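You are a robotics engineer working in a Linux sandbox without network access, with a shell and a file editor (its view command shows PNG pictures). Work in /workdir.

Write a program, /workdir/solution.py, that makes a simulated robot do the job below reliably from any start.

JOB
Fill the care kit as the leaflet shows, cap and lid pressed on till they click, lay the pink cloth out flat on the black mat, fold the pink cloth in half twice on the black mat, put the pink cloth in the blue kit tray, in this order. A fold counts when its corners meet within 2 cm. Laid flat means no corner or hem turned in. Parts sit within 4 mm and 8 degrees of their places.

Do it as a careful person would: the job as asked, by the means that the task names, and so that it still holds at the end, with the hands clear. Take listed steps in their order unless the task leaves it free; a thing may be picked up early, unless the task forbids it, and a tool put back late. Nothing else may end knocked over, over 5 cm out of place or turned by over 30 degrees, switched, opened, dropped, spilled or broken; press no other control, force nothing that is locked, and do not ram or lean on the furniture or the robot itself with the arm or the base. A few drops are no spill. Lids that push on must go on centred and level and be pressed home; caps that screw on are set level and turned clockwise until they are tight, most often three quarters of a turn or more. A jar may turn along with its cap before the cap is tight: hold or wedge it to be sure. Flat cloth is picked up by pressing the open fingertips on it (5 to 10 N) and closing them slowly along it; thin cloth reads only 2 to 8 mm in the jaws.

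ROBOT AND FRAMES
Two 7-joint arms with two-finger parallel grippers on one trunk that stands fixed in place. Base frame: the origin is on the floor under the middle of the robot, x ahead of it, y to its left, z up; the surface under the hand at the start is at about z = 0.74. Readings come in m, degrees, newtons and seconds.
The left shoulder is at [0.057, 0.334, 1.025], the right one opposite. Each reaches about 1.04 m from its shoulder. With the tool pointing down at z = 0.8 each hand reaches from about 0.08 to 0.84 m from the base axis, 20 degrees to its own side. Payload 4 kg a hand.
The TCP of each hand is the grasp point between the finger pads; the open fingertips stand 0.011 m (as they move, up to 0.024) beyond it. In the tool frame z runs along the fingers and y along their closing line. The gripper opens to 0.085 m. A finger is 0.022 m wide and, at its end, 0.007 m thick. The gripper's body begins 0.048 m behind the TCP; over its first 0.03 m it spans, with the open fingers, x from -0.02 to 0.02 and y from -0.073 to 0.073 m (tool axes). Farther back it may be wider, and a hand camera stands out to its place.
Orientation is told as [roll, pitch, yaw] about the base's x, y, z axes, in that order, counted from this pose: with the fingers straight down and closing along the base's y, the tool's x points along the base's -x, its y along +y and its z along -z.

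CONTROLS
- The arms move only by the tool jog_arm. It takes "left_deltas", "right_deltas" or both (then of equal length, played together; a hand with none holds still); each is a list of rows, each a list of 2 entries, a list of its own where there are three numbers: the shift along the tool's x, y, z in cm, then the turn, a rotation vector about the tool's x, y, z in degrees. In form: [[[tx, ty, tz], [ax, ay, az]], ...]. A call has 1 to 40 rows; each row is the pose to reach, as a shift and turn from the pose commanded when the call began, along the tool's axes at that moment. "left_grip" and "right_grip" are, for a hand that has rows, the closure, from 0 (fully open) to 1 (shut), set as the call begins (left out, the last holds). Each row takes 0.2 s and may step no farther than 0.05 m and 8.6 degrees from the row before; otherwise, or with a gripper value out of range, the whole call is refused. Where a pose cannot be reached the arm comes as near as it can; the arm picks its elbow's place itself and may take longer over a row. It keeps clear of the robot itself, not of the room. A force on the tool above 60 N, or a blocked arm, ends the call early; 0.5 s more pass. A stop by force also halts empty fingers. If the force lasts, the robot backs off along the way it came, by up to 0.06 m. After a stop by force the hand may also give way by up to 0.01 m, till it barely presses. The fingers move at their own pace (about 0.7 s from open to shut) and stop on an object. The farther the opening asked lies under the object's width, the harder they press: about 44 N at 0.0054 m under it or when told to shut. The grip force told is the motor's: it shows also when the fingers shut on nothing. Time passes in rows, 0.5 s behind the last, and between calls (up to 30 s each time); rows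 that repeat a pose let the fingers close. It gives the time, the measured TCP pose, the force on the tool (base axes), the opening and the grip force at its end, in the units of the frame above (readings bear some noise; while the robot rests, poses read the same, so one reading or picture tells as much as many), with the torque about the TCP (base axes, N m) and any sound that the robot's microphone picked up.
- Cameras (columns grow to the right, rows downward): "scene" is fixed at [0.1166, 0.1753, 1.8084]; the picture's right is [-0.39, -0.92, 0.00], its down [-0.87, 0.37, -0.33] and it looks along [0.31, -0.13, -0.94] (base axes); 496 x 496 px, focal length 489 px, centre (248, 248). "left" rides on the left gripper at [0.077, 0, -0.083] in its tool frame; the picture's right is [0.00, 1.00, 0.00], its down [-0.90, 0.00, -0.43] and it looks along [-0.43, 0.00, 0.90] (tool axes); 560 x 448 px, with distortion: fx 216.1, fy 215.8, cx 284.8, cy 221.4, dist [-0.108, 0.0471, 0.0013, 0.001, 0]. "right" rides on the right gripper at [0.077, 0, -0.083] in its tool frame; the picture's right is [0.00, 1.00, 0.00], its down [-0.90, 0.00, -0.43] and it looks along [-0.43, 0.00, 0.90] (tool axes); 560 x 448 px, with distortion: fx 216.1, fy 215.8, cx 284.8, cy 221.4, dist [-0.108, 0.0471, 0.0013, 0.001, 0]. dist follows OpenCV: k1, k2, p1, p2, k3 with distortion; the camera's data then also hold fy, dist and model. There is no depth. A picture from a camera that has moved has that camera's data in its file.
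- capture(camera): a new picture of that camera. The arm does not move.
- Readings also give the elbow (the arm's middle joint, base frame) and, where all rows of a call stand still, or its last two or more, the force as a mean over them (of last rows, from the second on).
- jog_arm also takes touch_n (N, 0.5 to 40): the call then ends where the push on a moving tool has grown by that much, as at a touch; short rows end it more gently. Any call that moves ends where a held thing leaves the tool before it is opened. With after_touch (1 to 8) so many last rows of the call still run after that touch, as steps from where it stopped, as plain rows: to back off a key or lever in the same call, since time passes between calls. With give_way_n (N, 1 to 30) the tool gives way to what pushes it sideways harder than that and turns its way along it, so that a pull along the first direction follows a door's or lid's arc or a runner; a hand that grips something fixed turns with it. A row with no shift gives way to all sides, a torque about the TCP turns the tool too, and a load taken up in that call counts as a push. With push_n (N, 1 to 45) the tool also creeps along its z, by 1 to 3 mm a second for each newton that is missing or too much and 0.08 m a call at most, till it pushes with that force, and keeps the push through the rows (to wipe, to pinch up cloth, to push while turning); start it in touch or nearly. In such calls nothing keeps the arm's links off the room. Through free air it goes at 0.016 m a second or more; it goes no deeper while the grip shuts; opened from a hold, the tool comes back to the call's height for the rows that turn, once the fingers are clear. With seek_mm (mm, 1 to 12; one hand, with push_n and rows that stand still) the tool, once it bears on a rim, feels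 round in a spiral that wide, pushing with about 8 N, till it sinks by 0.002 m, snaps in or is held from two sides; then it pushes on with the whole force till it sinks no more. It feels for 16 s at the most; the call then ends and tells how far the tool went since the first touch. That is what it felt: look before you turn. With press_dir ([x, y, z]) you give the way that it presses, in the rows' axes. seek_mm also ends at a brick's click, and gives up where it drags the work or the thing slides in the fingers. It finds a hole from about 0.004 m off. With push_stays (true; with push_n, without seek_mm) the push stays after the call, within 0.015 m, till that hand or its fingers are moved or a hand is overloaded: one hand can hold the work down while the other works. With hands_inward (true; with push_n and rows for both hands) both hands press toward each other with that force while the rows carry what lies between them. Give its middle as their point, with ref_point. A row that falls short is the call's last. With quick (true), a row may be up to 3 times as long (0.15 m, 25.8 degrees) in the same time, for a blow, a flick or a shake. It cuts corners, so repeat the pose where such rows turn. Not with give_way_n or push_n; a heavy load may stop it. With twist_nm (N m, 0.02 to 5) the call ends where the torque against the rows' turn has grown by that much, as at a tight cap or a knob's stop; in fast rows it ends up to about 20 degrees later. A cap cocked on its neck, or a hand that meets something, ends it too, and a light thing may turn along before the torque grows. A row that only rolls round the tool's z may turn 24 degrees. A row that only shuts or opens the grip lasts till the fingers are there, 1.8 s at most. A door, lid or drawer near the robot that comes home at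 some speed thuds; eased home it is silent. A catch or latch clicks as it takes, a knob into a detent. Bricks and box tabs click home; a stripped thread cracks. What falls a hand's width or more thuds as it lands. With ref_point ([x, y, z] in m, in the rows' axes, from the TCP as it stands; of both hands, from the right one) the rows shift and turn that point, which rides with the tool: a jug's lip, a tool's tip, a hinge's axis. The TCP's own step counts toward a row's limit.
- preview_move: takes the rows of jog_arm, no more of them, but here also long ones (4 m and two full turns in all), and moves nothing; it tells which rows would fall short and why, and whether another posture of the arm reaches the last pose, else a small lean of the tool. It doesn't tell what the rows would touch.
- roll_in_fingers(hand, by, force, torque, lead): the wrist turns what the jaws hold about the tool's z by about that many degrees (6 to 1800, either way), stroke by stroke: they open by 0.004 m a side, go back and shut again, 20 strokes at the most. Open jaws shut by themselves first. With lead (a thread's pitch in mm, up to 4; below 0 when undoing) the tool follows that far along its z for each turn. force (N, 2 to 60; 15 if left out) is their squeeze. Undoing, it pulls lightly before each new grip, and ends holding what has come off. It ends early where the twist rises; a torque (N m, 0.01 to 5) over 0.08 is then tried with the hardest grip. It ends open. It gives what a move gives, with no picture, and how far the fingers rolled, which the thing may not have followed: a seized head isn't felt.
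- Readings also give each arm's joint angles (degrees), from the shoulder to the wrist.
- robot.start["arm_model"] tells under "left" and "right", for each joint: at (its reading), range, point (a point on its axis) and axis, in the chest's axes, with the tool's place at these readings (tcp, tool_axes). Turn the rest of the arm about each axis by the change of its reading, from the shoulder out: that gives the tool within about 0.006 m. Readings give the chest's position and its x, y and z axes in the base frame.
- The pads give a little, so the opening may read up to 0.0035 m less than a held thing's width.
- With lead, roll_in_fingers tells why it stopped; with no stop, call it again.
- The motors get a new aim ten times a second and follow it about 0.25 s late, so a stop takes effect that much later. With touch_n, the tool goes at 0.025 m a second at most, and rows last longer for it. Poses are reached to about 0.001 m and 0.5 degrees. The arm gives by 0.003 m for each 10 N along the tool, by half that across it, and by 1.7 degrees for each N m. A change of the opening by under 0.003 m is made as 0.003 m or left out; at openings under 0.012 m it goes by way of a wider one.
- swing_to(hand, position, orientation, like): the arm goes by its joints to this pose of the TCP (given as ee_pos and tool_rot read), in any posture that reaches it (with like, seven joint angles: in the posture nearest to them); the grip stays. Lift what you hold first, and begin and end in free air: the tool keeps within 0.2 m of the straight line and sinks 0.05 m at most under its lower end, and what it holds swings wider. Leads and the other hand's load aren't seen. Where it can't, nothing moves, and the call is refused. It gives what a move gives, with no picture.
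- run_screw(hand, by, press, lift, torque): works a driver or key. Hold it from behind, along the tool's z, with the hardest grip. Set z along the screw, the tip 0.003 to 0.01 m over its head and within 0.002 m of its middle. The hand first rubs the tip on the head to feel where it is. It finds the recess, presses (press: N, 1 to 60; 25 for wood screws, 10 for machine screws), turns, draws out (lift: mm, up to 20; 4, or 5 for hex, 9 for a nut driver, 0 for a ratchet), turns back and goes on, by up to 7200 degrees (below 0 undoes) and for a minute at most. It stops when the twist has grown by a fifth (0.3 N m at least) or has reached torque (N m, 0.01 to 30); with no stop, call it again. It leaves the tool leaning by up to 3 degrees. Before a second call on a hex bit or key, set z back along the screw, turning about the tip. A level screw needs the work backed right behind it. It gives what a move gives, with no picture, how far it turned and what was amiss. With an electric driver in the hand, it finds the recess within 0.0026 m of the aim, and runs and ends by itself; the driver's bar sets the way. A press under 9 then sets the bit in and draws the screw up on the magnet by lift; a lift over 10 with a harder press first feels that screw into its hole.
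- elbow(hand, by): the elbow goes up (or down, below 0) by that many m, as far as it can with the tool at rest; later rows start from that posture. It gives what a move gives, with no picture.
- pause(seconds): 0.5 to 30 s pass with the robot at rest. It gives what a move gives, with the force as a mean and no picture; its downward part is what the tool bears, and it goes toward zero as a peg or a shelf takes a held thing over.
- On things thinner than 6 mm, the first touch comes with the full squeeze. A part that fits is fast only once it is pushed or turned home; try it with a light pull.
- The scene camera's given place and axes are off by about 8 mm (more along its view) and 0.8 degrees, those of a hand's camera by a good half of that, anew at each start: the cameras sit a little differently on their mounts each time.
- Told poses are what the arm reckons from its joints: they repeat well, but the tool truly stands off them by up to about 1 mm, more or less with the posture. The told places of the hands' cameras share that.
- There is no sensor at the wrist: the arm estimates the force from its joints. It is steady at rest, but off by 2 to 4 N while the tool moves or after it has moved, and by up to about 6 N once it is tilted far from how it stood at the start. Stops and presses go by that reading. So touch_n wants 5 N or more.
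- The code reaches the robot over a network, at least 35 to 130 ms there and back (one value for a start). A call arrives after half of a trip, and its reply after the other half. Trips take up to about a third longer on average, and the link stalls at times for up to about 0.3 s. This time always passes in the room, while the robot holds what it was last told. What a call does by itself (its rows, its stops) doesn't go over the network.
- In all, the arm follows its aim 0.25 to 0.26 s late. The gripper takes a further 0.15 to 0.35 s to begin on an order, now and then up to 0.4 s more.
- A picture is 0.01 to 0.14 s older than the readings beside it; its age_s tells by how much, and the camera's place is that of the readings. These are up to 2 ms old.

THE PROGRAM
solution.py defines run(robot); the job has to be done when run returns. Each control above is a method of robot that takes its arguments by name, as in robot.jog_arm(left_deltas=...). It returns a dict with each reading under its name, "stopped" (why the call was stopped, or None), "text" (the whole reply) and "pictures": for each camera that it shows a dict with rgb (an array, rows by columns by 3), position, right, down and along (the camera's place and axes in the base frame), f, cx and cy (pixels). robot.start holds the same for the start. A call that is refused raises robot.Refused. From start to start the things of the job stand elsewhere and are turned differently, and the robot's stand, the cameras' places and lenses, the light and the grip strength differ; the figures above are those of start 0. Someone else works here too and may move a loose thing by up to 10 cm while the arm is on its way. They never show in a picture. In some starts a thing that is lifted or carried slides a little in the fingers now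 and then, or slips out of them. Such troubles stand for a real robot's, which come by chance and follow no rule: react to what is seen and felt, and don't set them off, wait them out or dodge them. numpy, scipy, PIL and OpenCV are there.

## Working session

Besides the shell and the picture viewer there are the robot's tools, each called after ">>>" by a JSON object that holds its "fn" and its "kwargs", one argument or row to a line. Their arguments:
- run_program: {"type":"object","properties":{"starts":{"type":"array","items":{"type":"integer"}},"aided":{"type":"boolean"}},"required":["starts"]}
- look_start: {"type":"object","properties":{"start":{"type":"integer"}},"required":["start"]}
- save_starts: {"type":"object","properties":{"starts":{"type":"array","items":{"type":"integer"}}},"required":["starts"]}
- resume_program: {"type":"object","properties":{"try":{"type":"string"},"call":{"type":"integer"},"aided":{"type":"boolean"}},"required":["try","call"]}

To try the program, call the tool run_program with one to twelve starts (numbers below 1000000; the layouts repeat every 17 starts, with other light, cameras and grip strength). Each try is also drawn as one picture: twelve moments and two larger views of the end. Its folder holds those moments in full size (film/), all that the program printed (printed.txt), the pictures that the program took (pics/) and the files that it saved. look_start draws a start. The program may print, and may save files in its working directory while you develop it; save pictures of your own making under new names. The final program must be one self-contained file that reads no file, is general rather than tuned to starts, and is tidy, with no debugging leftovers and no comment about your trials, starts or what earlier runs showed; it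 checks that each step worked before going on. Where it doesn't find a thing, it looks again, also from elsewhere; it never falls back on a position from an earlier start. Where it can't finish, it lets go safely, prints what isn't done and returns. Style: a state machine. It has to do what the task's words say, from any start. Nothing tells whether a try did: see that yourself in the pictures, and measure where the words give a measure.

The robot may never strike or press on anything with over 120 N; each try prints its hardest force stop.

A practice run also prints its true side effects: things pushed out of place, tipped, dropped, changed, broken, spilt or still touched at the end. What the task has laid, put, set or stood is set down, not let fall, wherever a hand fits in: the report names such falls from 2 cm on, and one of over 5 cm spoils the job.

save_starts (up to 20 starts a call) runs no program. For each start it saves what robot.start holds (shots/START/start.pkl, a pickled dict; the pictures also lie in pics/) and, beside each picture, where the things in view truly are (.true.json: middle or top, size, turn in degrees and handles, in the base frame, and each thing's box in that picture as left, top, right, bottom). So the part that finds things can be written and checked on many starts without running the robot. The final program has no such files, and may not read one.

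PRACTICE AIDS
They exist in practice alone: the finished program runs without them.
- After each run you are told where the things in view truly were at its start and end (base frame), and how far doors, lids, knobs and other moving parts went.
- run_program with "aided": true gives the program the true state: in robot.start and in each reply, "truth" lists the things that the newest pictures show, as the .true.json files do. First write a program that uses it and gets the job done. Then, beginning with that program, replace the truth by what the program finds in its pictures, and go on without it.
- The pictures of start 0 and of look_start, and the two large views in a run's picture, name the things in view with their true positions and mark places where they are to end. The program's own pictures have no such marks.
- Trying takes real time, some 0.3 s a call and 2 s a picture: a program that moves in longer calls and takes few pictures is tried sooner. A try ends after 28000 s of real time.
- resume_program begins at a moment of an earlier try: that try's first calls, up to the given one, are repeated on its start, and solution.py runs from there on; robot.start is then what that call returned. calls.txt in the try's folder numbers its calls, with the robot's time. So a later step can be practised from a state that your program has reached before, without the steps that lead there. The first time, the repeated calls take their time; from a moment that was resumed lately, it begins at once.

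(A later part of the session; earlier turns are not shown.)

```bash
cd /workdir; cat src/61_clothjob.py
```

```text
CLOTH_STEPS = ['lay the cloth flat', 'fold it in half', 'fold it in half again', 'put it in the tray']


class ClothJob(ClothMoves):
    """Lays the cloth flat, folds it twice and puts it in the tray."""

    def __init__(self, hands, kit):
        super().__init__(hands)
        self.kit = kit
        self.folds = 0
        self.least_lack, self.stalled = math.inf, 0  # the flattest that it has lain, and how many looks ago
        self.dragged_to = []
        self.squared_at = None  # after how many drags it was last squared up
        self.steps_done = 0

    def undone(self):
        return CLOTH_STEPS[self.steps_done:]

    # ---- finding the mat and the cloth

    def begin(self):
        self.hands.move(right=[self.hands.pose['right'].at_least(OVER_PARTS + 0.05), REST['right']])
        return self.calibrate

    def find_mat(self):
        for spot in ((0.48, 0.2), (0.4, 0.05), (0.55, 0.35), (0.6, 0.1)):
            view = self.look_from('left', lookout('left', spot, 0.48, pitch=10))
            self.mat = spot_mat(view)
            if self.mat:
                return view
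        raise GiveUp('the mat is nowhere to be seen')

    def calibrate(self):
        """Finds how the left camera sits on its hand, and what stands behind the mat."""
        self.count('calibrate', 3)
        views = [self.find_mat()]
        ahead = azimuth('left', self.mat.origin)
        for x, y, height, heading, pitch in ((0, 0, 0.26, ahead + 90, 0), (-0.03, 0, 0.26, ahead - 90, 0),
                                             (0, 0, 0.42, 0, 8), (0.08, -0.1, 0.42, 0, 25), (0.12, 0.15, 0.42, 0, 28)):
            views.append(self.look_from('left', lookout('left', self.mat.world([x, y, 0]), height, heading, pitch)))
        self.mat, mount, share = align(MAT_OUTLINE, self.mat, views, self.hands.mounts['left'])
        if share < 0.6:
            return self.calibrate
        self.hands.mounts['left'] = mount
        self.room = Room(self.mat, views, self.kit)
        return self.inspect

    def inspect(self):
        """Looks at the cloth and decides what it needs next."""
        self.count('look at the cloth', 60)
        shape = self.look_at_cloth(TABLE + 0.001 * 2 ** self.folds)
        on_mat = self.room.margin(shape.outline).min() > 0.002
        if self.folds == 2 and shape.is_rectangle(SIDE / 2 - 0.006, SIDE / 2):
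            self.steps_done = 3
            return self.stow
        if self.folds and shape.is_rectangle(SIDE / 2, SIDE):
            self.steps_done = 2
            return self.fold_twice
        if self.folds == 1 and shape.is_rectangle(SIDE / 2, SIDE - 0.03) and self.tries.get('stretch the strip', 0) < 4:
            return self.stretch
        self.steps_done = 0
        if self.folds or shape.lack < self.least_lack - 0.006:
            self.folds, self.least_lack, self.stalled = 0, shape.lack, 0
        else:
            self.stalled += 1
        if shape.is_flat(0.011 if self.tries.get('turn the cloth over', 0) < 2 or self.stalled < 3 else 0.02):
            self.steps_done = int(on_mat)
            return self.square_up if on_mat else self.centre
        if self.stalled >= 10:
            return self.turn_over
        if shape.area < 0.052:
            return self.draw_out
        if self.stalled % 3 == 2:
            return self.unroll if shape.lack > 0.04 else self.iron
        return self.centre if self.stalled in (4, 7) else self.smooth

    # ---- laying it flat

    def drag(self, options, otherwise=None, run_up=0.0):
        """Makes the cheapest drag that the hand has room for, of options (cost, start, end)."""
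        def cost(option):
            return option[0] + 3 * sum(norm(option[1] - end) < 0.03 for end in self.dragged_to[-3:])

        for _, start, end in sorted(options, key=cost):
            way = self.sliding_way(start, end)
            if way:
                self.dragged_to.append(end)
                self.slide(way, run_up * unit(end - start))
                return self.inspect
        return otherwise or self.turn_over

    def draw_out(self):
        """Draws a heap's most corner-like tip over the mat, so that the cloth trails out behind it."""
        shape, options = self.shape, []
        ends = self.mat.world(grid(0.18, 0.02))
        ends = ends[(ends[:, 0] < self.mat.origin[0] + 0.15) & (self.room.margin(ends) > 0.012)]
        for tip in shape.tips:
            way, length = unit(ends - tip.inside + 1e-9), norm(ends - tip.inside)
            outward = unit(unit(tip.point - shape.middle) - 0.5 * tip.inward)
            middles = shape.middle + way * np.maximum(length - 0.1, 0)[:, None]
            cost = (min(tip.flaw, 5) + 5 * (1 - way @ outward) + 4 * ramp(length, 0.14, 0.0)
                    + 25 * norm(middles - self.mat.world([-0.01, -0.02, 0])))
            options.append((cost.min(), tip.inside, ends[cost.argmin()]))
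        return self.drag(options)

    def corner_drags(self, unrolling):
        """Outward drags of the corners, rated by where they leave the cloth and by how much they unroll of it.

        What is turned under sticks to the mat, so it rolls out as the rest is drawn away from it.
        """
        shape, options = self.shape, []
        rim, gaps = shape.shortfalls()
        missing = norm(gaps)
        slants, lengths = np.array(list(itertools.product(range(-40, 41, 10), np.arange(0.06 if self.stalled else 0.03, 0.25, 0.015)))).T
        for tip in shape.tips:
            ends = tip.inside - lengths[:, None] * np.array([spin(slant) @ tip.inward for slant in slants])
            moved, turns = shape.dragged(tip.inside, ends, rim)
            outline, _ = shape.dragged(tip.inside, ends, shape.outline[::20])
            rolled = 0.4 * ((moved - rim) * unit(gaps + 1e-9)).sum(-1)
            rolled = np.minimum(rolled, np.maximum(rolled, 0) * ramp(missing, 0.02, 0.04))
            left = np.maximum(missing + rolled, -0.01) * (missing > 0.009)
            cost = (unrolling * (1000 * left.mean(1) + 500 * left.max(1))
                    + 300 * np.maximum(0.03 - self.room.margin(moved), 0).mean(1)
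                    + 300 * (~self.room.on_table(outline, 0) | (self.room.gap(outline) < 0.005)).mean(1)
                    + 0.15 * np.abs(wrap(4 * (shape.whole.turn + turns)) / 4)
                    + 2 / (1 + self.stalled) * np.clip(tip.flaw - 1.5, 0, 6) + (slants / 35) ** 2)
            cost[~self.room.on_table(ends, 0.018)] = math.inf
            options += [(cost[k], tip.inside, ends[k]) for k in np.argsort(cost)[:6] if cost[k] < math.inf]
        return options

    def smooth(self):
        return self.drag(self.corner_drags(unrolling=True))

    def centre(self):
        return self.drag(self.corner_drags(unrolling=False))

    def brush_out(self, point, lack, otherwise):
        """Brushes what may be curled up toward its place, point, presses it down there and draws the cloth taut."""
        whole = self.shape.whole
        outward = unit(whole.world(np.trunc(whole.local(point) / (0.4 * SIDE))) - whole.origin)
        start = point - 0.018 * outward
        pulls = [length for length in (0.025, 0.015) if self.room.margin(point + length * outward) > 0.004] + [0.006]
        return self.drag([(-pull, start, start + pull * outward) for pull in pulls if self.room.on_table(start, 0.016)],
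                         otherwise, 0.03 + 1.5 * lack)

    def iron(self):
        """What does not roll out may be creased upward."""
        return self.brush_out(self.shape.worst[0], self.shape.lack, self.centre)

    def unroll(self):
        """The fingertips pin a flap that is turned under to the mat, and draw the cloth back from over it."""
        point, gap = self.shape.worst
        start = point - gap - 0.011 * unit(gap)
        return self.drag([(0, start, start - min(1.1 * norm(gap), 0.08) * unit(gap))], self.centre)

    def square_up(self):
        """The near right corner ends up outermost, where it needs the most cloth: its diagonal must not be slack."""
        near_right, far_right, far_left, near_left = self.shape.corners()
        if norm(near_right - far_left) > norm(far_right - near_left) + 0.003 or self.squared_at == len(self.dragged_to):
            return self.fold_once
        self.squared_at = len(self.dragged_to) + 1
        return self.brush_out(near_right, 0.0, self.fold_once)

    def turn_over(self):
        """What dragging does not undo falls open when the cloth hangs by two neighbouring corners, or comes on top."""
        self.count('turn the cloth over', 8)
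        shape, plans, self.least_lack = self.shape, [], math.inf
        for first, second in itertools.permutations([tip for tip in shape.tips if tip.angle < 130], 2):
            beyond = shape.share_beyond(first.point, second.point)
            if 0.17 < norm(second.point - first.point) < 0.32 and beyond < 0.3:
                holds = self.pair_holds(first, second)
                if holds:
                    plans.append((min(first.flaw, 5) + min(second.flaw, 5) + 10 * beyond
                                  + sum(hold.cost for hold in holds.values()) / 3, holds))
        if not plans:
            return self.draw_out
        self.shake_out(min(plans, key=lambda plan: plan[0])[1])
        return self.inspect

    # ---- folding it

    def fold_once(self):
        """Both hands lift the cloth by the ends of its middle line, so that the halves hang equally long."""
        near_right, far_right, far_left, near_left = self.shape.corners()
        # Wrinkles run along the longer diagonal, so a side's slack lies in its half toward that.
        skew = np.clip((norm(far_right - near_left) - norm(far_left - near_right)) / 0.01, -0.6, 0.6)
        left, right = ((near + far) / 2 + unit(far - near) * share * max(0, SIDE - norm(far - near)) / 2
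                       for near, far, share in ((near_left, far_left, -skew), (near_right, far_right, skew)))
        inward = {'left': unit(right - left), 'right': unit(left - right)}
        onward = np.cross(inward['right'], UP)
        holds = {hand: self.best_hold(hand, end + inward[hand] * 0.014, onward, RIDGE)
                 for hand, end in (('left', left), ('right', right))}
        if not all(holds.values()):
            return self.centre
        if not self.approach(holds):
            self.let_go(*holds)
            return self.inspect
        self.gather(holds := self.land(holds))
        for hand, other in itertools.permutations(holds):
            if self.holding(other) and not self.holding(hand):  # a ridge that is lifted runs on to the far hem
                self.hands.move(**{one: self.hands.pose[one].shifted(UP * 0.025) for one in holds}, step=0.012)
                self.hands.set_opening(RIDGE.opening, hand)
                self.gather(self.land({hand: replace(holds[hand], pose=holds[hand].pose.shifted(inward[hand] * 0.01))}))
        if self.holding(*holds):
            self.folds = 1
            self.raise_ridge(0.04)
            self.trail(self.mat.world([0.04, -0.048, 0]), self.mat.way(0), 0.21, 0.025)
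        else:
            self.let_go(*holds)
        return self.inspect

    def fold_twice(self):
        """Lifts the strip by its middle line too: the left hand at the first fold, the right at both open hems."""
        self.count('fold the cloth again', 5)
        near_right, far_right, far_left, near_left = self.shape.corners()
        back = np.cross(unit(near_left + far_left - near_right - far_right), UP)
        hem, fold = self.shape.hem(-back, (near_right + near_left) / 2), self.shape.hem(back, (far_right + far_left) / 2)
        self.hands.move(left=tips_at(self.mat.world([0.1, 0.2, 0.22]), 0))
        if not self.approach({'right': astride('right', hem, back, 2)}):
            self.let_go('right')
            return self.inspect
        right, left = self.stand_on_lower_hem(hem, back), astride('left', fold + back * 0.005 + np.cross(UP, back) * 0.002, -back, 0)
        self.hover('left', left.pose, RIDGE.opening)
        holds = {**self.land({'left': left}), 'right': right}
        if self.gather(holds) and self.draw_taut(right, back):
            self.raise_ridge(0.04)
            if not self.leaves_cloth_at(self.hands.pose['right'].tip + back * 0.02):
                self.folds = 2
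                self.trail(self.mat.world([0.0, -0.125, 0]), self.mat.way(-90), 0.28, 0.0)
                return self.inspect
            self.raise_ridge(0.008)
        self.spread(holds)
        return self.inspect

    def stretch(self):
        """Draws the strip's ends outward in turn, so that a ridge which was left in it lies down."""
        near_right, far_right, far_left, near_left = self.shape.corners()
        ends = [(near_right + far_right) / 2, (near_left + far_left) / 2]
        end, other = ends if self.count('stretch the strip', 4) % 2 else ends[::-1]
        outward = unit(end - other)
        return self.drag([(0, end - 0.016 * outward, end + min(0.025, self.room.margin(end) - 0.02) * outward)], self.inspect)

    # ---- putting it in the tray

    def stow(self):
        """Draws the folded cloth by its last fold over the tray's rim, so that its layers never hang free."""
        tries = self.count('put the cloth in the tray', 6)
        self.hands.move(left=REST['left'])
        near_right, far_right, *_ = self.shape.corners()
        along = unit(far_right - near_right)
        inward = np.cross(UP, along)
        fold = self.shape.hem(-inward, (near_right + far_right) / 2)
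        entered = self.room.in_tray(fold, 0.022)
        if entered:
            hold = Hold(tips_at(at(fold, TABLE), bearing(along)), inward, FLAP)
        else:
            self.kit.find_tray()
            hold = self.best_hold('right', fold, inward, FLAP)
        if hold is None:
            raise GiveUp('there is no room for the fingers at the fold')
        tray = self.kit.tray
        heading = hold.pose.heading + wrap(tray.turn - bearing(along))
        if not self.approach({'right': hold}) or not self.pinch_flap(hold, max(0.007 - 0.002 * tries, 0.001) + 0.004 * entered):
            self.let_go('right')
            return self.check_stowed
        way = [at(self.hands.pose['right'].tip - inward * 0.005, TABLE + 0.03)] + [
            tray.world(COMPARTMENT + [0, y, z]) for y, z in ((0.144, 0.075), (-0.006, 0.075), (-0.041, 0.04), (-0.066, 0.011))]
        self.hands.move(right=[tips_at(point, heading) for point in way[:1] + way[1 + 2 * entered:]], step=0.015)
        self.let_go('right')
        return self.check_stowed

    def check_stowed(self):
        shape = self.look_at_cloth(TABLE + 0.008, self.mat.local(self.kit.tray.world(COMPARTMENT + [0, 0.05, 0]))[:2])
        if not self.room.in_tray(shape.outline, -0.004).all():
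            return self.stow
        if not shape.is_rectangle(SIDE / 2, SIDE / 2):
            raise GiveUp('the cloth came out of its folds in the tray')
        return self.finish

    def finish(self):
        self.hands.move(left=REST['left'])

    def recover(self):
        """Trails what is still held down onto the mat, lets go and clears the hands away."""
        poses = dict(self.hands.pose)
        held = [hand for hand in poses if 0.0003 < self.hands.opening(hand) < 0.012 and poses[hand].tip[2] > TABLE + 0.05]
        if held:
            middle = np.mean([poses[hand].tip for hand in held], 0)
            for x, sink in ((-0.1, 0), (0.05, middle[2] - TABLE - 0.012)):
                shift = [self.mat.origin[0] + x - middle[0], 0, 0]
                self.hands.move(**{hand: tips_at(poses[hand].tip + shift - UP * sink, poses[hand].heading)
                                   for hand in held}, step=0.025)
        self.hands.set_opening(0.04, 'left', 'right')
        for hand in ('left', 'right'):
            self.hands.move(**{hand: self.hands.pose[hand].at_least(OVER_PARTS + 0.05)})
        for hand in ('right', 'left'):
            self.hands.swing(hand, REST[hand])
        return self.inspect
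```

```bash
cd /workdir; cat src/00_head.py src/10_hands.py src/90_run.py
```

```text
"""Fills the care kit, then lays the pink cloth flat, folds it twice and puts it in the tray.

The job is a state machine (class Job). Every state looks before it acts and looks again
afterwards; what it sees decides which state comes next. Lengths are in m, angles in degrees.
"""
import itertools
import math
from contextlib import suppress
from dataclasses import dataclass, replace
from functools import cached_property
from typing import NamedTuple

import cv2
import numpy as np
from scipy.ndimage import distance_transform_edt, gaussian_filter1d, map_coordinates
from scipy.optimize import least_squares
from scipy.spatial.transform import Rotation

TABLE = 0.74
UP = np.array([0.0, 0.0, 1.0])
SHOULDER = {'left': np.array([0.06, 0.33, 1.025]), 'right': np.array([0.06, -0.33, 1.025])}
CAMERA_ON_TOOL = np.array([0.077, 0.0, -0.083])
FULL_OPENING = 0.085


# ---------------------------------------------------------------------------- geometry

def norm(v):
    return np.linalg.norm(v, axis=-1)


def unit(v):
    return v / norm(v)[..., None]


def bearing(v):
    return math.degrees(math.atan2(v[1], v[0]))


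def towards(angle):
    return np.array([math.cos(math.radians(angle)), math.sin(math.radians(angle)), 0.0])


def wrap(angle):
    return (angle + 180) % 360 - 180


def at(point, z):
    return np.array([point[0], point[1], z], float)


def spin(angle):
    c, s, _ = towards(angle)
    return np.array([[c, -s, 0], [s, c, 0], [0, 0, 1]])


def ring(count):
    """Level unit vectors all the way round."""
    return np.array([towards(360 * k / count) for k in range(count)])


def grid(half, step):
    """Level offsets that cover a square, row by row."""
    ticks = np.arange(-half, half + step / 2, step)
    return np.stack(np.meshgrid(ticks, ticks, [0.0], indexing='ij'), -1).reshape(-1, 3)


def square(values):
    """Values that belong to a grid, as an image."""
    return values.reshape(2 * (math.isqrt(len(values)),) + values.shape[1:])


def ramp(value, zero, one):
    """0 at zero, 1 at one, a straight line between them."""
    return np.clip((value - zero) / (one - zero), 0, 1)


@dataclass(frozen=True, eq=False)
class Place:
    """Where a flat thing lies and how it is turned."""
    origin: np.ndarray
    turn: float = 0.0

    def world(self, local):
        return self.origin + np.asarray(local) @ spin(self.turn).T

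    def local(self, point):
        return (point - self.origin) @ spin(self.turn)

    def way(self, angle):
        return towards(self.turn + angle)


# ---------------------------------------------------------------------------- hands

SHORT = 'the hand fell short'


class Interrupted(Exception):
    """A move did not get where it should: something was in the way, or left the fingers."""


class GiveUp(Exception):
    """The job cannot be finished."""


def tip_length(opening):
    """How far the fingertips stand beyond the grasp point."""
    return 0.0245 - 0.0135 * (opening / FULL_OPENING) ** 3


def hand_pieces(opening):
    """Points all over each piece of the hand (fingers, body, wrist, camera), in the tool's axes."""
    gap, tip = opening / 2, tip_length(opening)
    boxes = [((-0.011, 0.011), (gap, gap + 0.008), (-0.016, tip)),
             ((-0.012, 0.012), (gap, gap + 0.018), (-0.026, -0.012)),
             ((-0.020, 0.020), (gap * 0.8, gap + 0.032), (-0.048, -0.026)),
             ((-0.020, 0.020), (0, 0.073), (-0.080, -0.048)),
             ((-0.040, 0.040), (0, 0.060), (-0.200, -0.080)),
             ((0.040, 0.100), (0, 0.030), (-0.120, -0.066))]
    halves = [np.array(list(itertools.product(*(np.linspace(low, high, 2 + int((high - low) / 0.014))
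                                                for low, high in box)))) for box in boxes]
    return [half * [1, side, 1] for half in halves for side in (1, -1)]


@dataclass(frozen=True, eq=False)
class Pose:
    """A hand's grasp point. Its camera stands out toward heading and the fingers close across that;
    pitch leans the fingers toward the heading, roll to the left of it."""
    point: np.ndarray
    heading: float = 0.0
    pitch: float = 0.0
    roll: float = 0.0

    @property
    def angles(self):
        return np.array([self.heading, self.pitch, self.roll])

    @property
    def axes(self):
        turn = Rotation.from_euler('xyz', [self.roll, -self.pitch, self.heading], degrees=True)
        return turn.as_matrix() * [1, -1, -1]

    @property
    def tip(self):
        return self.point + self.axes[:, 2] * tip_length(0)

    def shifted(self, shift):
        return replace(self, point=self.point + shift)

    def at_least(self, z):
        return self.shifted(UP * max(0, z - self.point[2]))

    def holding(self, on_tool, point):
        """The same attitude, with the point on_tool (in the tool's axes) at point."""
        return replace(self, point=point - self.axes @ on_tool)

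    def blend(self, other, share):
        return Pose(self.point + (other.point - self.point) * share,
                    *(self.angles + (other.angles - self.angles) * share))


def azimuth(hand, point):
    return bearing(point - SHOULDER[hand])


def within_arm(hand, pose):
    return 0.28 < norm(pose.point - 0.31 * pose.axes[:, 2] - SHOULDER[hand]) < 0.712


def reachable(hand, pose):
    return within_arm(hand, pose) and abs(pose.heading - azimuth(hand, pose.point)) <= 135


LEANS = sorted(itertools.product(range(-60, 61, 3), repeat=2), key=lambda lean: math.hypot(*lean))
FINGERTIPS = np.array([0, 0, tip_length(0)])


def reaching(hand, pose, pivot=FINGERTIPS):
    """The pose, leant about pivot (in the tool's axes) by no more than the arm needs."""
    point = pose.point + pose.axes @ pivot
    poses = (replace(pose, pitch=pose.pitch + p, roll=pose.roll + r).holding(pivot, point) for p, r in LEANS)
    return next((leant for leant in poses if within_arm(hand, leant)), pose)


def tips_at(point, heading, pitch=0.0):
    return Pose(point, heading, pitch).holding(FINGERTIPS, point)


class Hands:
    """Both arms, moved in base coordinates."""

    def __init__(self, robot):
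        self.robot = robot
        self.reading = robot.start
        self.mounts = {hand: np.zeros(6) for hand in SHOULDER}
        self.pose = {hand: self.measured(hand) for hand in SHOULDER}  # as last commanded

    def measured(self, hand):
        point = np.array(self.reading[hand + '_ee_pos'], float)
        roll, pitch, yaw = self.reading[hand + '_tool_rot']
        ahead = azimuth(hand, point)
        return Pose(point, ahead + wrap(yaw + 180 - ahead), pitch, -roll)

    def track(self, hand, aim):
        """Keeps the commanded pose, and lets the readings slowly correct it."""
        now = self.measured(hand)
        close = norm(now.point - aim.point) < 0.002 and norm(now.angles - aim.angles) < 1.2
        self.pose[hand] = aim.blend(now, 0.2) if close else now

    def opening(self, hand):
        return self.reading[hand + '_gripper_width']

    def look(self, hand):
        picture = self.robot.capture(camera=hand)['pictures'][hand]
        return View(picture, self.measured(hand), self.opening(hand), self.mounts[hand])

    def heard_click(self):
        return any(word in self.reading['text'].partition('heard')[2] for word in ('snap', 'click'))

    def play(self, paths, opening=None, **options):
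        """Runs a list of poses for each hand, one a row. Returns why it stopped early, or None."""
        for first in range(0, len(next(iter(paths.values()))), 40):
            call = {}
            for hand, path in paths.items():
                now = self.pose[hand]
                call[hand + '_deltas'] = [[((pose.point - now.point) @ now.axes * 100).tolist(),
                                           Rotation.from_matrix(now.axes.T @ pose.axes).as_rotvec(degrees=True).tolist()]
                                          for pose in path[first:first + 40]]
                if opening is not None:
                    call[hand + '_grip'] = float(np.clip(1 - opening / FULL_OPENING, 0, 1))
            self.reading = self.robot.jog_arm(**call, **options)
            for hand, path in paths.items():
                aim = path[first:first + 40][-1]
                self.track(hand, aim)
                if self.reading['stopped'] or norm(self.pose[hand].point - aim.point) > 0.008 and 'push_n' not in options:
                    return self.reading['stopped'] or SHORT
        return None

    def paths(self, ways, step):
        """Straight lines through each hand's waypoints, cut into rows that keep the hands in step."""
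        ways = {hand: [self.pose[hand], *way] for hand, way in ways.items()}
        paths = {hand: [] for hand in ways}
        for k in range(1, len(next(iter(ways.values())))):
            rows = max(math.ceil(max(norm(way[k].point - way[k - 1].point) / step,
                                     norm(way[k].angles - way[k - 1].angles) / 7.2, 0.01)) for way in ways.values())
            for hand, way in ways.items():
                paths[hand] += [way[k - 1].blend(way[k], (row + 1) / rows) for row in range(rows)]
        return paths

    def move(self, step=0.04, opening=None, **ways):
        """Moves through free air; a hand is given a pose or a list of them."""
        paths = self.paths({hand: [reaching(hand, pose) for pose in (way if isinstance(way, list) else [way])]
                            for hand, way in ways.items()}, step)
        stopped = self.play({hand: path + path[-1:] for hand, path in paths.items()}, opening)
        if stopped == SHORT:  # after a press the arm's aim lies deeper than its readings
            stopped = self.play(self.paths({hand: path[-1:] for hand, path in paths.items()}, step), opening)
        if stopped:
            raise Interrupted(stopped)

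    def feel(self, hand, pose, force=6):
        """Moves slowly toward pose; tells whether the hand met something on the way."""
        return bool(self.play(self.paths({hand: [pose]}, 0.004), touch_n=force))

    def press(self, hand, force, rows, opening=None, **options):
        """Presses straight down through the rows: a list of poses, or a number of rows to stand still for."""
        now = self.pose[hand]
        path = [now] * rows if isinstance(rows, int) else rows
        return self.play({hand: path}, opening, push_n=force, press_dir=(-UP @ now.axes).tolist(), **options)

    def bear_down(self, paths, opening=None):
        """Aims the hands at poses within the table, so that the arms' give sets the force on it."""
        self.play(paths, opening)
        if not self.reading['stopped']:
            self.pose.update({hand: path[-1] for hand, path in paths.items()})

    def set_opening(self, opening, *hands):
        self.play({hand: [self.pose[hand]] for hand in hands}, opening)

    def swing(self, hand, pose):
        """Goes to pose by the joints, elbow up and the wrist in the middle of its range."""
        sign, ahead = (1 if hand == 'right' else -1), azimuth(hand, pose.point)
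        self.reading = self.robot.swing_to(
            hand=hand, position=pose.point.tolist(), orientation=[-pose.roll, pose.pitch, wrap(pose.heading + 180)],
            like=[sign * ahead, 0, 0, 105, 0, 55, sign * (pose.heading - ahead)])
        self.track(hand, pose)


def run(robot):
    hands = Hands(robot)
    kit = KitJob(hands)
    cloth = ClothJob(hands, kit)
    for job in (kit, cloth):
        try:
            job.run()
        except GiveUp as reason:
            with suppress(Interrupted, robot.Refused):
                job.recover()
            print(f'Gave up, as {reason}. Not done:', '; '.join(kit.undone() + cloth.undone()))
            return
```

```bash
cd /workdir; cat dev/spy.py; echo ------; cat dev/e40.py; echo -----; cat dev/nokit.py; echo ----; cat dev/mk.sh; ls dev
```

```text
# ---- development wrapper
import builtins, time as _time, pickle as _pickle
CAP = 1e9
_log = open('log.txt', 'a', buffering=1)
def print(*a): builtins.print(*a, file=_log)
_NAMES = dict(tin='silver polish tin', blower='red dust blower', mist='blue mist bottle', lid='purple tin lid', cap='orange pump cap', brush='yellow port brush', swab='green swab tube', dropper='brown dropper bottle', tray='blue kit tray', cloth='pink cloth', mat='black mat')
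def _r(v, k=1000, n=1): return (np.asarray(v, float) * k).round(n).tolist()
def _i(v): return np.rint(np.asarray(v, float) * 1000).astype(int).tolist()
class Spy:
    def __init__(s, r):
        s.r = r; s.start = r.start; s.Refused = r.Refused; s.n = 0; s.truth = {}; s.t0 = _time.time(); s.take(r.start); s.last = r.start; s.job = None; s.story = []; s.state = ''; s.dbg = None
    def take(s, out):
        s.truth.update({t['name']: t for t in out.get('truth', [])})
    def T(s, n): return s.truth.get(_NAMES[n])
    def C(s): return np.array(s.T('cloth')['own_corners']) if s.T('cloth') else None
    def __getattr__(s, name):
        def call(**kw):
            out = getattr(s.r, name)(**kw); s.n += 1; s.take(out)
            if name != 'capture': s.last = out
            notes = ' '.join(l for l in out['text'].split('\n') if not l.startswith(('left_', 'right_', 'time_s', 'chest', 'left joints', 'right joints', 'truth')))
            if name == 'capture':
                h = kw['camera']; print(f'  #{s.n} capture {h}')
                if h == 'scene': return out
                cv2.imwrite(f'shot_{s.n:03d}.png', out['pictures'][h]['rgb'][..., ::-1]) if isinstance(s.job, ClothJob) else 0; q = s.job.hands.measured(h); _pickle.dump((out['pictures'][h], (q.point, *q.angles), s.job.hands.opening(h), s.job.hands.mounts.get(h), out.get('truth')), open(f'cap_{s.n:03d}.pkl', 'wb'))
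            else:
                hs = [h for h in ('left', 'right') if h + '_deltas' in kw or kw.get('hand') == h]
                opts = {k: (round(float(v), 2) if isinstance(v, float) else v) for k, v in kw.items() if not k.endswith('deltas') and k not in ('press_dir', 'position', 'orientation', 'like')}
                print(f'  #{s.n} t={out["time_s"]}', opts, *[f"{h[0]} {_r(out[h+'_ee_pos'])} {out[h+'_tool_rot']} F={out[h+'_force']} w={out[h+'_gripper_width']*1000:.1f}/{out[h+'_gripper_force']}" for h in hs], notes[:260])
                if getattr(s.job, 'held', None) and s.T(s.job.held[0]): t = s.T(s.job.held[0]); print('      inhand', s.job.held[0], _r(np.array(t['centre']) - out['right_ee_pos'], n=0), t['tilt'])
                if isinstance(s.job, ClothJob) and s.job.mat and s.T('cloth'): print('      cloth', _i(s.C() - s.job.mat.origin), s.T('cloth').get('lies_open'))
            return out
        return call
def _trace(cls, name, show=None):
    f = getattr(cls, name)
    def g(self, *a, **k):
        if show is None:
            SPY.job = self; SPY.state = name; print(f'STATE {name} t={SPY.last.get("time_s")} wall={_time.time()-SPY.t0:.0f}')
            if SPY.last.get('time_s', 0) > CAP and name in ('inspect', 'survey', 'pick'): raise GiveUp('CAP')
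        out = f(self, *a, **k)
        if show: print('   ', name, show(self, out, *a))
        return out
    g.__name__ = name
    setattr(cls, name, g)
def _tracef(name, show):
    f = globals()[name]
    def g(*a, **k):
        out = f(*a, **k); print('   ', name, show(out, *a)); return out
    globals()[name] = g
def _err(n, p):
    t = SPY.T(n)
    return f'{n} {_r(p)}' + (f' err {_r((np.array(p) - t["centre"])[:2])} z {t["foot_top_z"]} tilt {t["tilt"]}' if t else '')
_PN = {id(p): n for n, p in PARTS.items()}
_HELP = {'find_mat', 'find_tray', 'empty_pockets', 'standing', 'short_of_goal', 'holds', 'let_go_', 'look_at_cloth', 'undone', 'missing'}
for _c in (KitJob, ClothJob):
    for _n in [n for n, f in vars(_c).items() if hasattr(f, '__code__') and n not in _HELP and f.__code__.co_argcount == 1 and not f.__code__.co_flags & 4]: _trace(_c, _n)
for _n in ('recover', 'survey'): _trace(KitJob, _n, lambda s, o, _n=_n: SPY.story.append(_n[:3]))
_trace(KitJob, 'check', lambda s, o: SPY.story.append(('' if o == s.pick else '!') + 'k'))
_trace(ClothMoves, 'leaves_cloth_at', lambda s, o, p: o and _note('DROPPED'))
_trace(KitJob, 'measure', lambda s, o, n, *a: None if o is None else _err(n, o))
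_trace(KitJob, 'picking_pose', lambda s, o, n: (n, o.angles.round()))
_trace(Part, 'spot', lambda s, o, *a: (_err(_PN[id(s)], o[0]), round(float(o[1]), 2)))
_tracef('align', lambda o, *a: (_r(o[0].origin[:2]), round(o[0].turn, 2), None if o[1] is None else _r(o[1]), round(float(o[2]), 2)))
_tracef('centre_of_rings', lambda o, v, g, *a: (_r(o), 'moved', _r((o - g)[:2])))

def _px(p): return tuple(int(round(x)) for x in ((SPY.dbg[1][1] + .27 - p[1]) * 1000, (SPY.dbg[1][0] + .27 - p[0]) * 1000))
def _save(): cv2.imwrite(SPY.dbg[2], SPY.dbg[0])
def _note(text):
    SPY.story.append(text); print('  NOTE', text)
    if SPY.dbg: SPY.dbg[3] += 1; cv2.putText(SPY.dbg[0], text, (4, 540 - 24 * SPY.dbg[3]), 0, .8, (0, 255, 255), 2, cv2.LINE_AA); _save()
def _drawn(o, view, middle, room, z=TABLE):
    shape, whole = o
    if shape is None or not whole: return None
    cells = at(middle, z) + grid(0.27, 0.001)[::-1]
    im = np.ascontiguousarray(square(np.stack([view.sample(view.rgb[..., k], cells) for k in (2, 1, 0)], -1)).astype(np.uint8))
    im[square((room.gap(cells) > 0) & (room.gap(cells) < .006))] = (0, 0, 200)
    SPY.dbg = [im, middle, f'dbg_{SPY.n:03d}.png', 0]
    for t in shape.tips:
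        c = (0, 255, 0) if t.flaw < 2 else (0, 160, 255)
        cv2.circle(im, _px(t.point), 5, c, 1, cv2.LINE_AA); cv2.putText(im, f'{t.flaw:.1f}', np.add(_px(t.point), (7, -5)).tolist(), 0, .6, c, 1, cv2.LINE_AA)
    C = SPY.C()
    if C is not None:
        for k, c in enumerate(C):
            cv2.drawMarker(im, _px(c), (255, 255, 0), cv2.MARKER_TILTED_CROSS, 7); cv2.putText(im, f'c{k}' + (f':{(c[2]-TABLE)*1000:.0f}' if c[2] > TABLE + .0075 else ''), np.add(_px(c), (5, 18)).tolist(), 0, .6, (255, 255, 0), 1, cv2.LINE_AA)
    _note(f'{shape.area / SIDE ** 2 * 100:.0f}'); print('    open', SPY.T('cloth') and SPY.T('cloth').get('lies_open'))
    folds = getattr(SPY.job, 'folds', 0)
    if C is not None and folds == 1:
        o = np.argsort(-C[:, 1]); L, R = (sorted(k, key=lambda i: -SPY.flat[i, 0]) for k in (o[:2], o[2:]))
        _note('T-B' + ''.join(str(_i((C[k[1]] - C[k[0]])[:2])).replace(' ', '') for k in (L, R)))
    elif C is not None and folds == 2: _note(f'all{_i(norm(C[:, None] - C).max())}'); _note(''.join(str(_i((C[k] - C[np.argmax(SPY.flat @ [1, -1, 0])])[:2])).replace(' ', '') for k in np.argsort(-SPY.flat @ [2, -1, 0])[1:]))
    elif C is not None: SPY.flat = C
    return round(shape.area, 4), [(_i(t.point[:2] - room.mat.origin[:2]), round(t.angle), round(float(t.flaw), 1)) for t in shape.tips]
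_tracef('cloth_shape', _drawn)
_tracef('hem_shift', lambda o, *a: o and _r(o))
def _slid(s, o, way, run_up):
    cv2.arrowedLine(SPY.dbg[0], _px(way[0].tip), _px(way[-1].tip), (0, 0, 255), 2, cv2.LINE_AA, tipLength=.1); _save(); SPY.story.append({'smooth': 'S', 'draw_out': 'D', 'centre': 'C', 'iron': 'I', 'square_up': 'Q', 'unroll': 'U', 'stretch': 'X'}.get(SPY.state, '?'))
    return [(_i(q.tip - s.mat.origin), q.angles.round().tolist()) for q in way]
_trace(ClothMoves, 'slide', _slid)
def _pinched(s, o, holds):
    out = []
    for h, hold in holds.items():
        p = hold.pose.point + hold.pose.axes[:, 2] * tip_length(hold.grip.opening); y = hold.pose.axes[:, 1] * hold.grip.opening / 2
        cv2.line(SPY.dbg[0], _px(p - y), _px(p + y), (255, 0, 0) if s.holding(h) else (0, 0, 255), 2, cv2.LINE_AA); cv2.putText(SPY.dbg[0], h[0], np.add(_px(p), (6, 0)).tolist(), 0, .6, (255, 0, 0), 1, cv2.LINE_AA)
        out.append((h, hold.pose.angles.round().tolist(), round(hold.turn), s.hands.opening(h)))
    _save(); SPY.story.append('P' + '/'.join(f'{s.hands.opening(h) * 1000:.1f}' for h in holds))
    return out
_trace(ClothMoves, 'gather', _pinched)
_trace(Shape, 'lies_in', lambda s, o, v: o or _note('MOVED'))
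_trace(Shape, 'is_flat', lambda s, o, sl: (o, _i(s.lack), s.whole.turn))
_trace(Shape, 'is_rectangle', lambda s, o, w, l: (o, _i(sorted(cv2.minAreaRect(s.outline[:, :2].astype(np.float32))[1])), round(s.area / w / l, 2)))
_trace(ClothMoves, 'trail', lambda s, o, *a: '')
_lg = ClothMoves.let_go
def _let_go(self, *hs, **k):
    SPY.story.append('J' + '/'.join(f'{self.hands.opening(h) * 1000:.1f}' for h in hs)); _lg(self, *hs, **k)
ClothMoves.let_go = _let_go
for _n, _t in (('draw_taut', 'R'), ('pinch_flap', 'F')): _trace(ClothMoves, _n, lambda s, o, *a, _t=_t: SPY.story.append(f'{_t}{s.hands.opening("right") * 1000:.1f}'))
_trace(Shape, 'corners', lambda s, o: ('sides', _i(norm(o - np.roll(o, -1, 0))), 'diag', _i(norm(o[:2] - o[2:]))))
_hs0 = hem_shift
def hem_shift(*a):
    o = _hs0(*a); SPY.story.append('h-' if o is None else f'h{o * 1000:.0f}'); return o
_run = run
def run(robot):
    global SPY
    SPY = Spy(robot)
    try: _run(SPY)
    finally: print('STORY', ' '.join(SPY.story))
    pass
------
CAP = 270
_inspect0 = ClothJob.inspect
def _inspect(self):
    global CAP
    only_flat = abs(self.mat.origin[1] - 0.18) < 0.01
    if only_flat: CAP = 560
    folds = self.folds
    if folds: CAP = 520
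    state = _inspect0(self)
    if only_flat and self.steps_done: return None
    if folds and not self.folds: _note('REJECTED'); return None
    return state
ClothJob.inspect = _inspect
_trace(ClothMoves, 'shake_out', lambda s, o, h: SPY.story.append('FLIP'))
V0 = [(20, 128), (73, 112), (154, 70), (248, 20), (280, 6)]
VARIANTS = dict(
    v0=(V0, 0.015), shal=([(10, 135), (160, 100), (260, 15), (280, 6)], 0.015),
    jerk=([(0, 140), (120, 18), (140, 8)], 0.02), mid=([(0, 140), (70, 70), (200, 65), (262, 15), (280, 6)], 0.02),
    tail=([(0, 140), (35, 100), (165, 95), (262, 15), (280, 6)], 0.02), fast=(V0, 0.048),
    rev=(V0, 0.02), back=([(60, 140), (30, 100), (120, 95), (170, 70), (255, 18), (280, 6)], 0.02))
_trail0 = ClothMoves.trail
def _trail(self, end, onward, run, wipe):
    if self.folds != 2: return _trail0(self, end, onward, run, wipe)
    poses = dict(self.hands.pose); start = (poses['left'].tip + poses['right'].tip) / 2
    def station(middle, height, share=1.0):
        turn = share * wrap(2 * (bearing(poses['left'].tip - poses['right'].tip) - bearing(onward) - 90)) / -2
        return {hand: fingertips_on(at(middle + spin(turn) @ (pose.tip - start) * 0.995, TABLE + height), pose.heading + turn, pose.pitch, 0, 0) for hand, pose in poses.items()}
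    first = end - onward * run
    S = lambda x, h: station(first + onward * x / 1000, h / 1000)
    order = [int(np.argmax(SPY.flat @ [1, -1, 0]))] + list(np.argsort(-SPY.flat @ [2, -1, 0])[1:])
    def report(tag, sign=1):
        C = SPY.C()[order]; d = (C - C[0])[1:]
        print('LAND', tag, _i(norm(C[:, None] - C).max()), str(_i(d[:, :2] * [1, sign])).replace(' ', ''), 'z', str(_i(C[:, 2] - TABLE)).replace(' ', ''), 'w', [_r(self.hands.opening(h)) for h in poses])
    names = list(VARIANTS); k = int(self.hands.reading['time_s'] * 10) % len(names); names = names[k:] + names[:k]
    self.carry([station(start, 0.165, 0), S(0, 165)], 0.02); report('hang')
    for n, name in enumerate(names + ['shal']):
        way, step = VARIANTS[name]
        if name == 'rev':
            self.carry([S(280, 165)], 0.03); way = [(280 - x, h) for x, h in way]
        elif name == 'back': self.carry([S(60, 165)], 0.03)
        elif n and names[n - 1] != 'rev': self.carry([S(0, 165)], 0.03)
        self.carry([S(x, h) for x, h in way], step); report(name if n < len(names) else 'last', -1 if name == 'rev' else 1)
        if name == 'jerk':
            self.hands.play({h: [reaching(h, p)] * 3 for h, p in S(275, 8).items()}, quick=True); report('jerk2')
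        if n == len(names) or not self.holding(*poses): break
        self.carry([S(30 if name == 'rev' else 250, 100), S(0 if name == 'rev' else 200, 165)], 0.03)
    self.let_go(*poses, wipe=onward * wipe)
ClothMoves.trail = _trail
-----


def _run(robot):
    hands = Hands(robot); kit = SPY.job = KitJob(hands)
    kit.begin(); kit.calibrate()
    for n in KIT_ORDER: kit.seated[n] = kit.tray.local(kit.seat_of(n))
    try: ClothJob(hands, kit).run()
    except GiveUp as reason: print('Not done:', reason)
----
#!/bin/bash
# mk.sh [extra dev files]: build solution.py with the development wrapper
cd /workdir; cat src/*.py dev/spy.py "$@" > solution.py; python3 -m py_compile solution.py
band.py
base3.py
base5.py
base8.py
c3.py
counter
counter2
e11.py
e12.py
e13.py
e14.py
e15.py
e16.py
e17.py
e18.py
e19.py
e20.py
e21.py
e22.py
e23.py
e24.py
e25.py
e26.py
e27.py
e28.py
e29.py
e30.py
e31.py
e32.py
e33.py
e34.py
e35.py
e36.py
e37.py
e38.py
e39.py
e40.py
evalspot.py
exp1.py
exp10.py
exp2.py
exp3.py
exp4.py
exp5.py
exp6.py
exp7.py
exp8.py
exp9.py
f2.py
fake.py
fin.py
inhand.py
last.py
ld.py
ld2.py
ld3.py
ld4.py
lg.py
lib0.py
lib1.py
look1.py
mk.sh
mm.py
mo.py
mont.py
nokit.py
off.py
old_built.py
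p2.py
p3.py
p4.py
p5.py
plan
res.py
rows.py
seg.sh
show.sh
spy.py
src_ctx10a
src_ctx11a
src_ctx12a
src_ctx13a
src_ctx14a
src_ctx15a
src_ctx16a
src_ctx5
src_ctx7
src_ctx9a
st.sh
t1.py
tb.py
vis1.py
xs.py
zoom.py
zs.py
```

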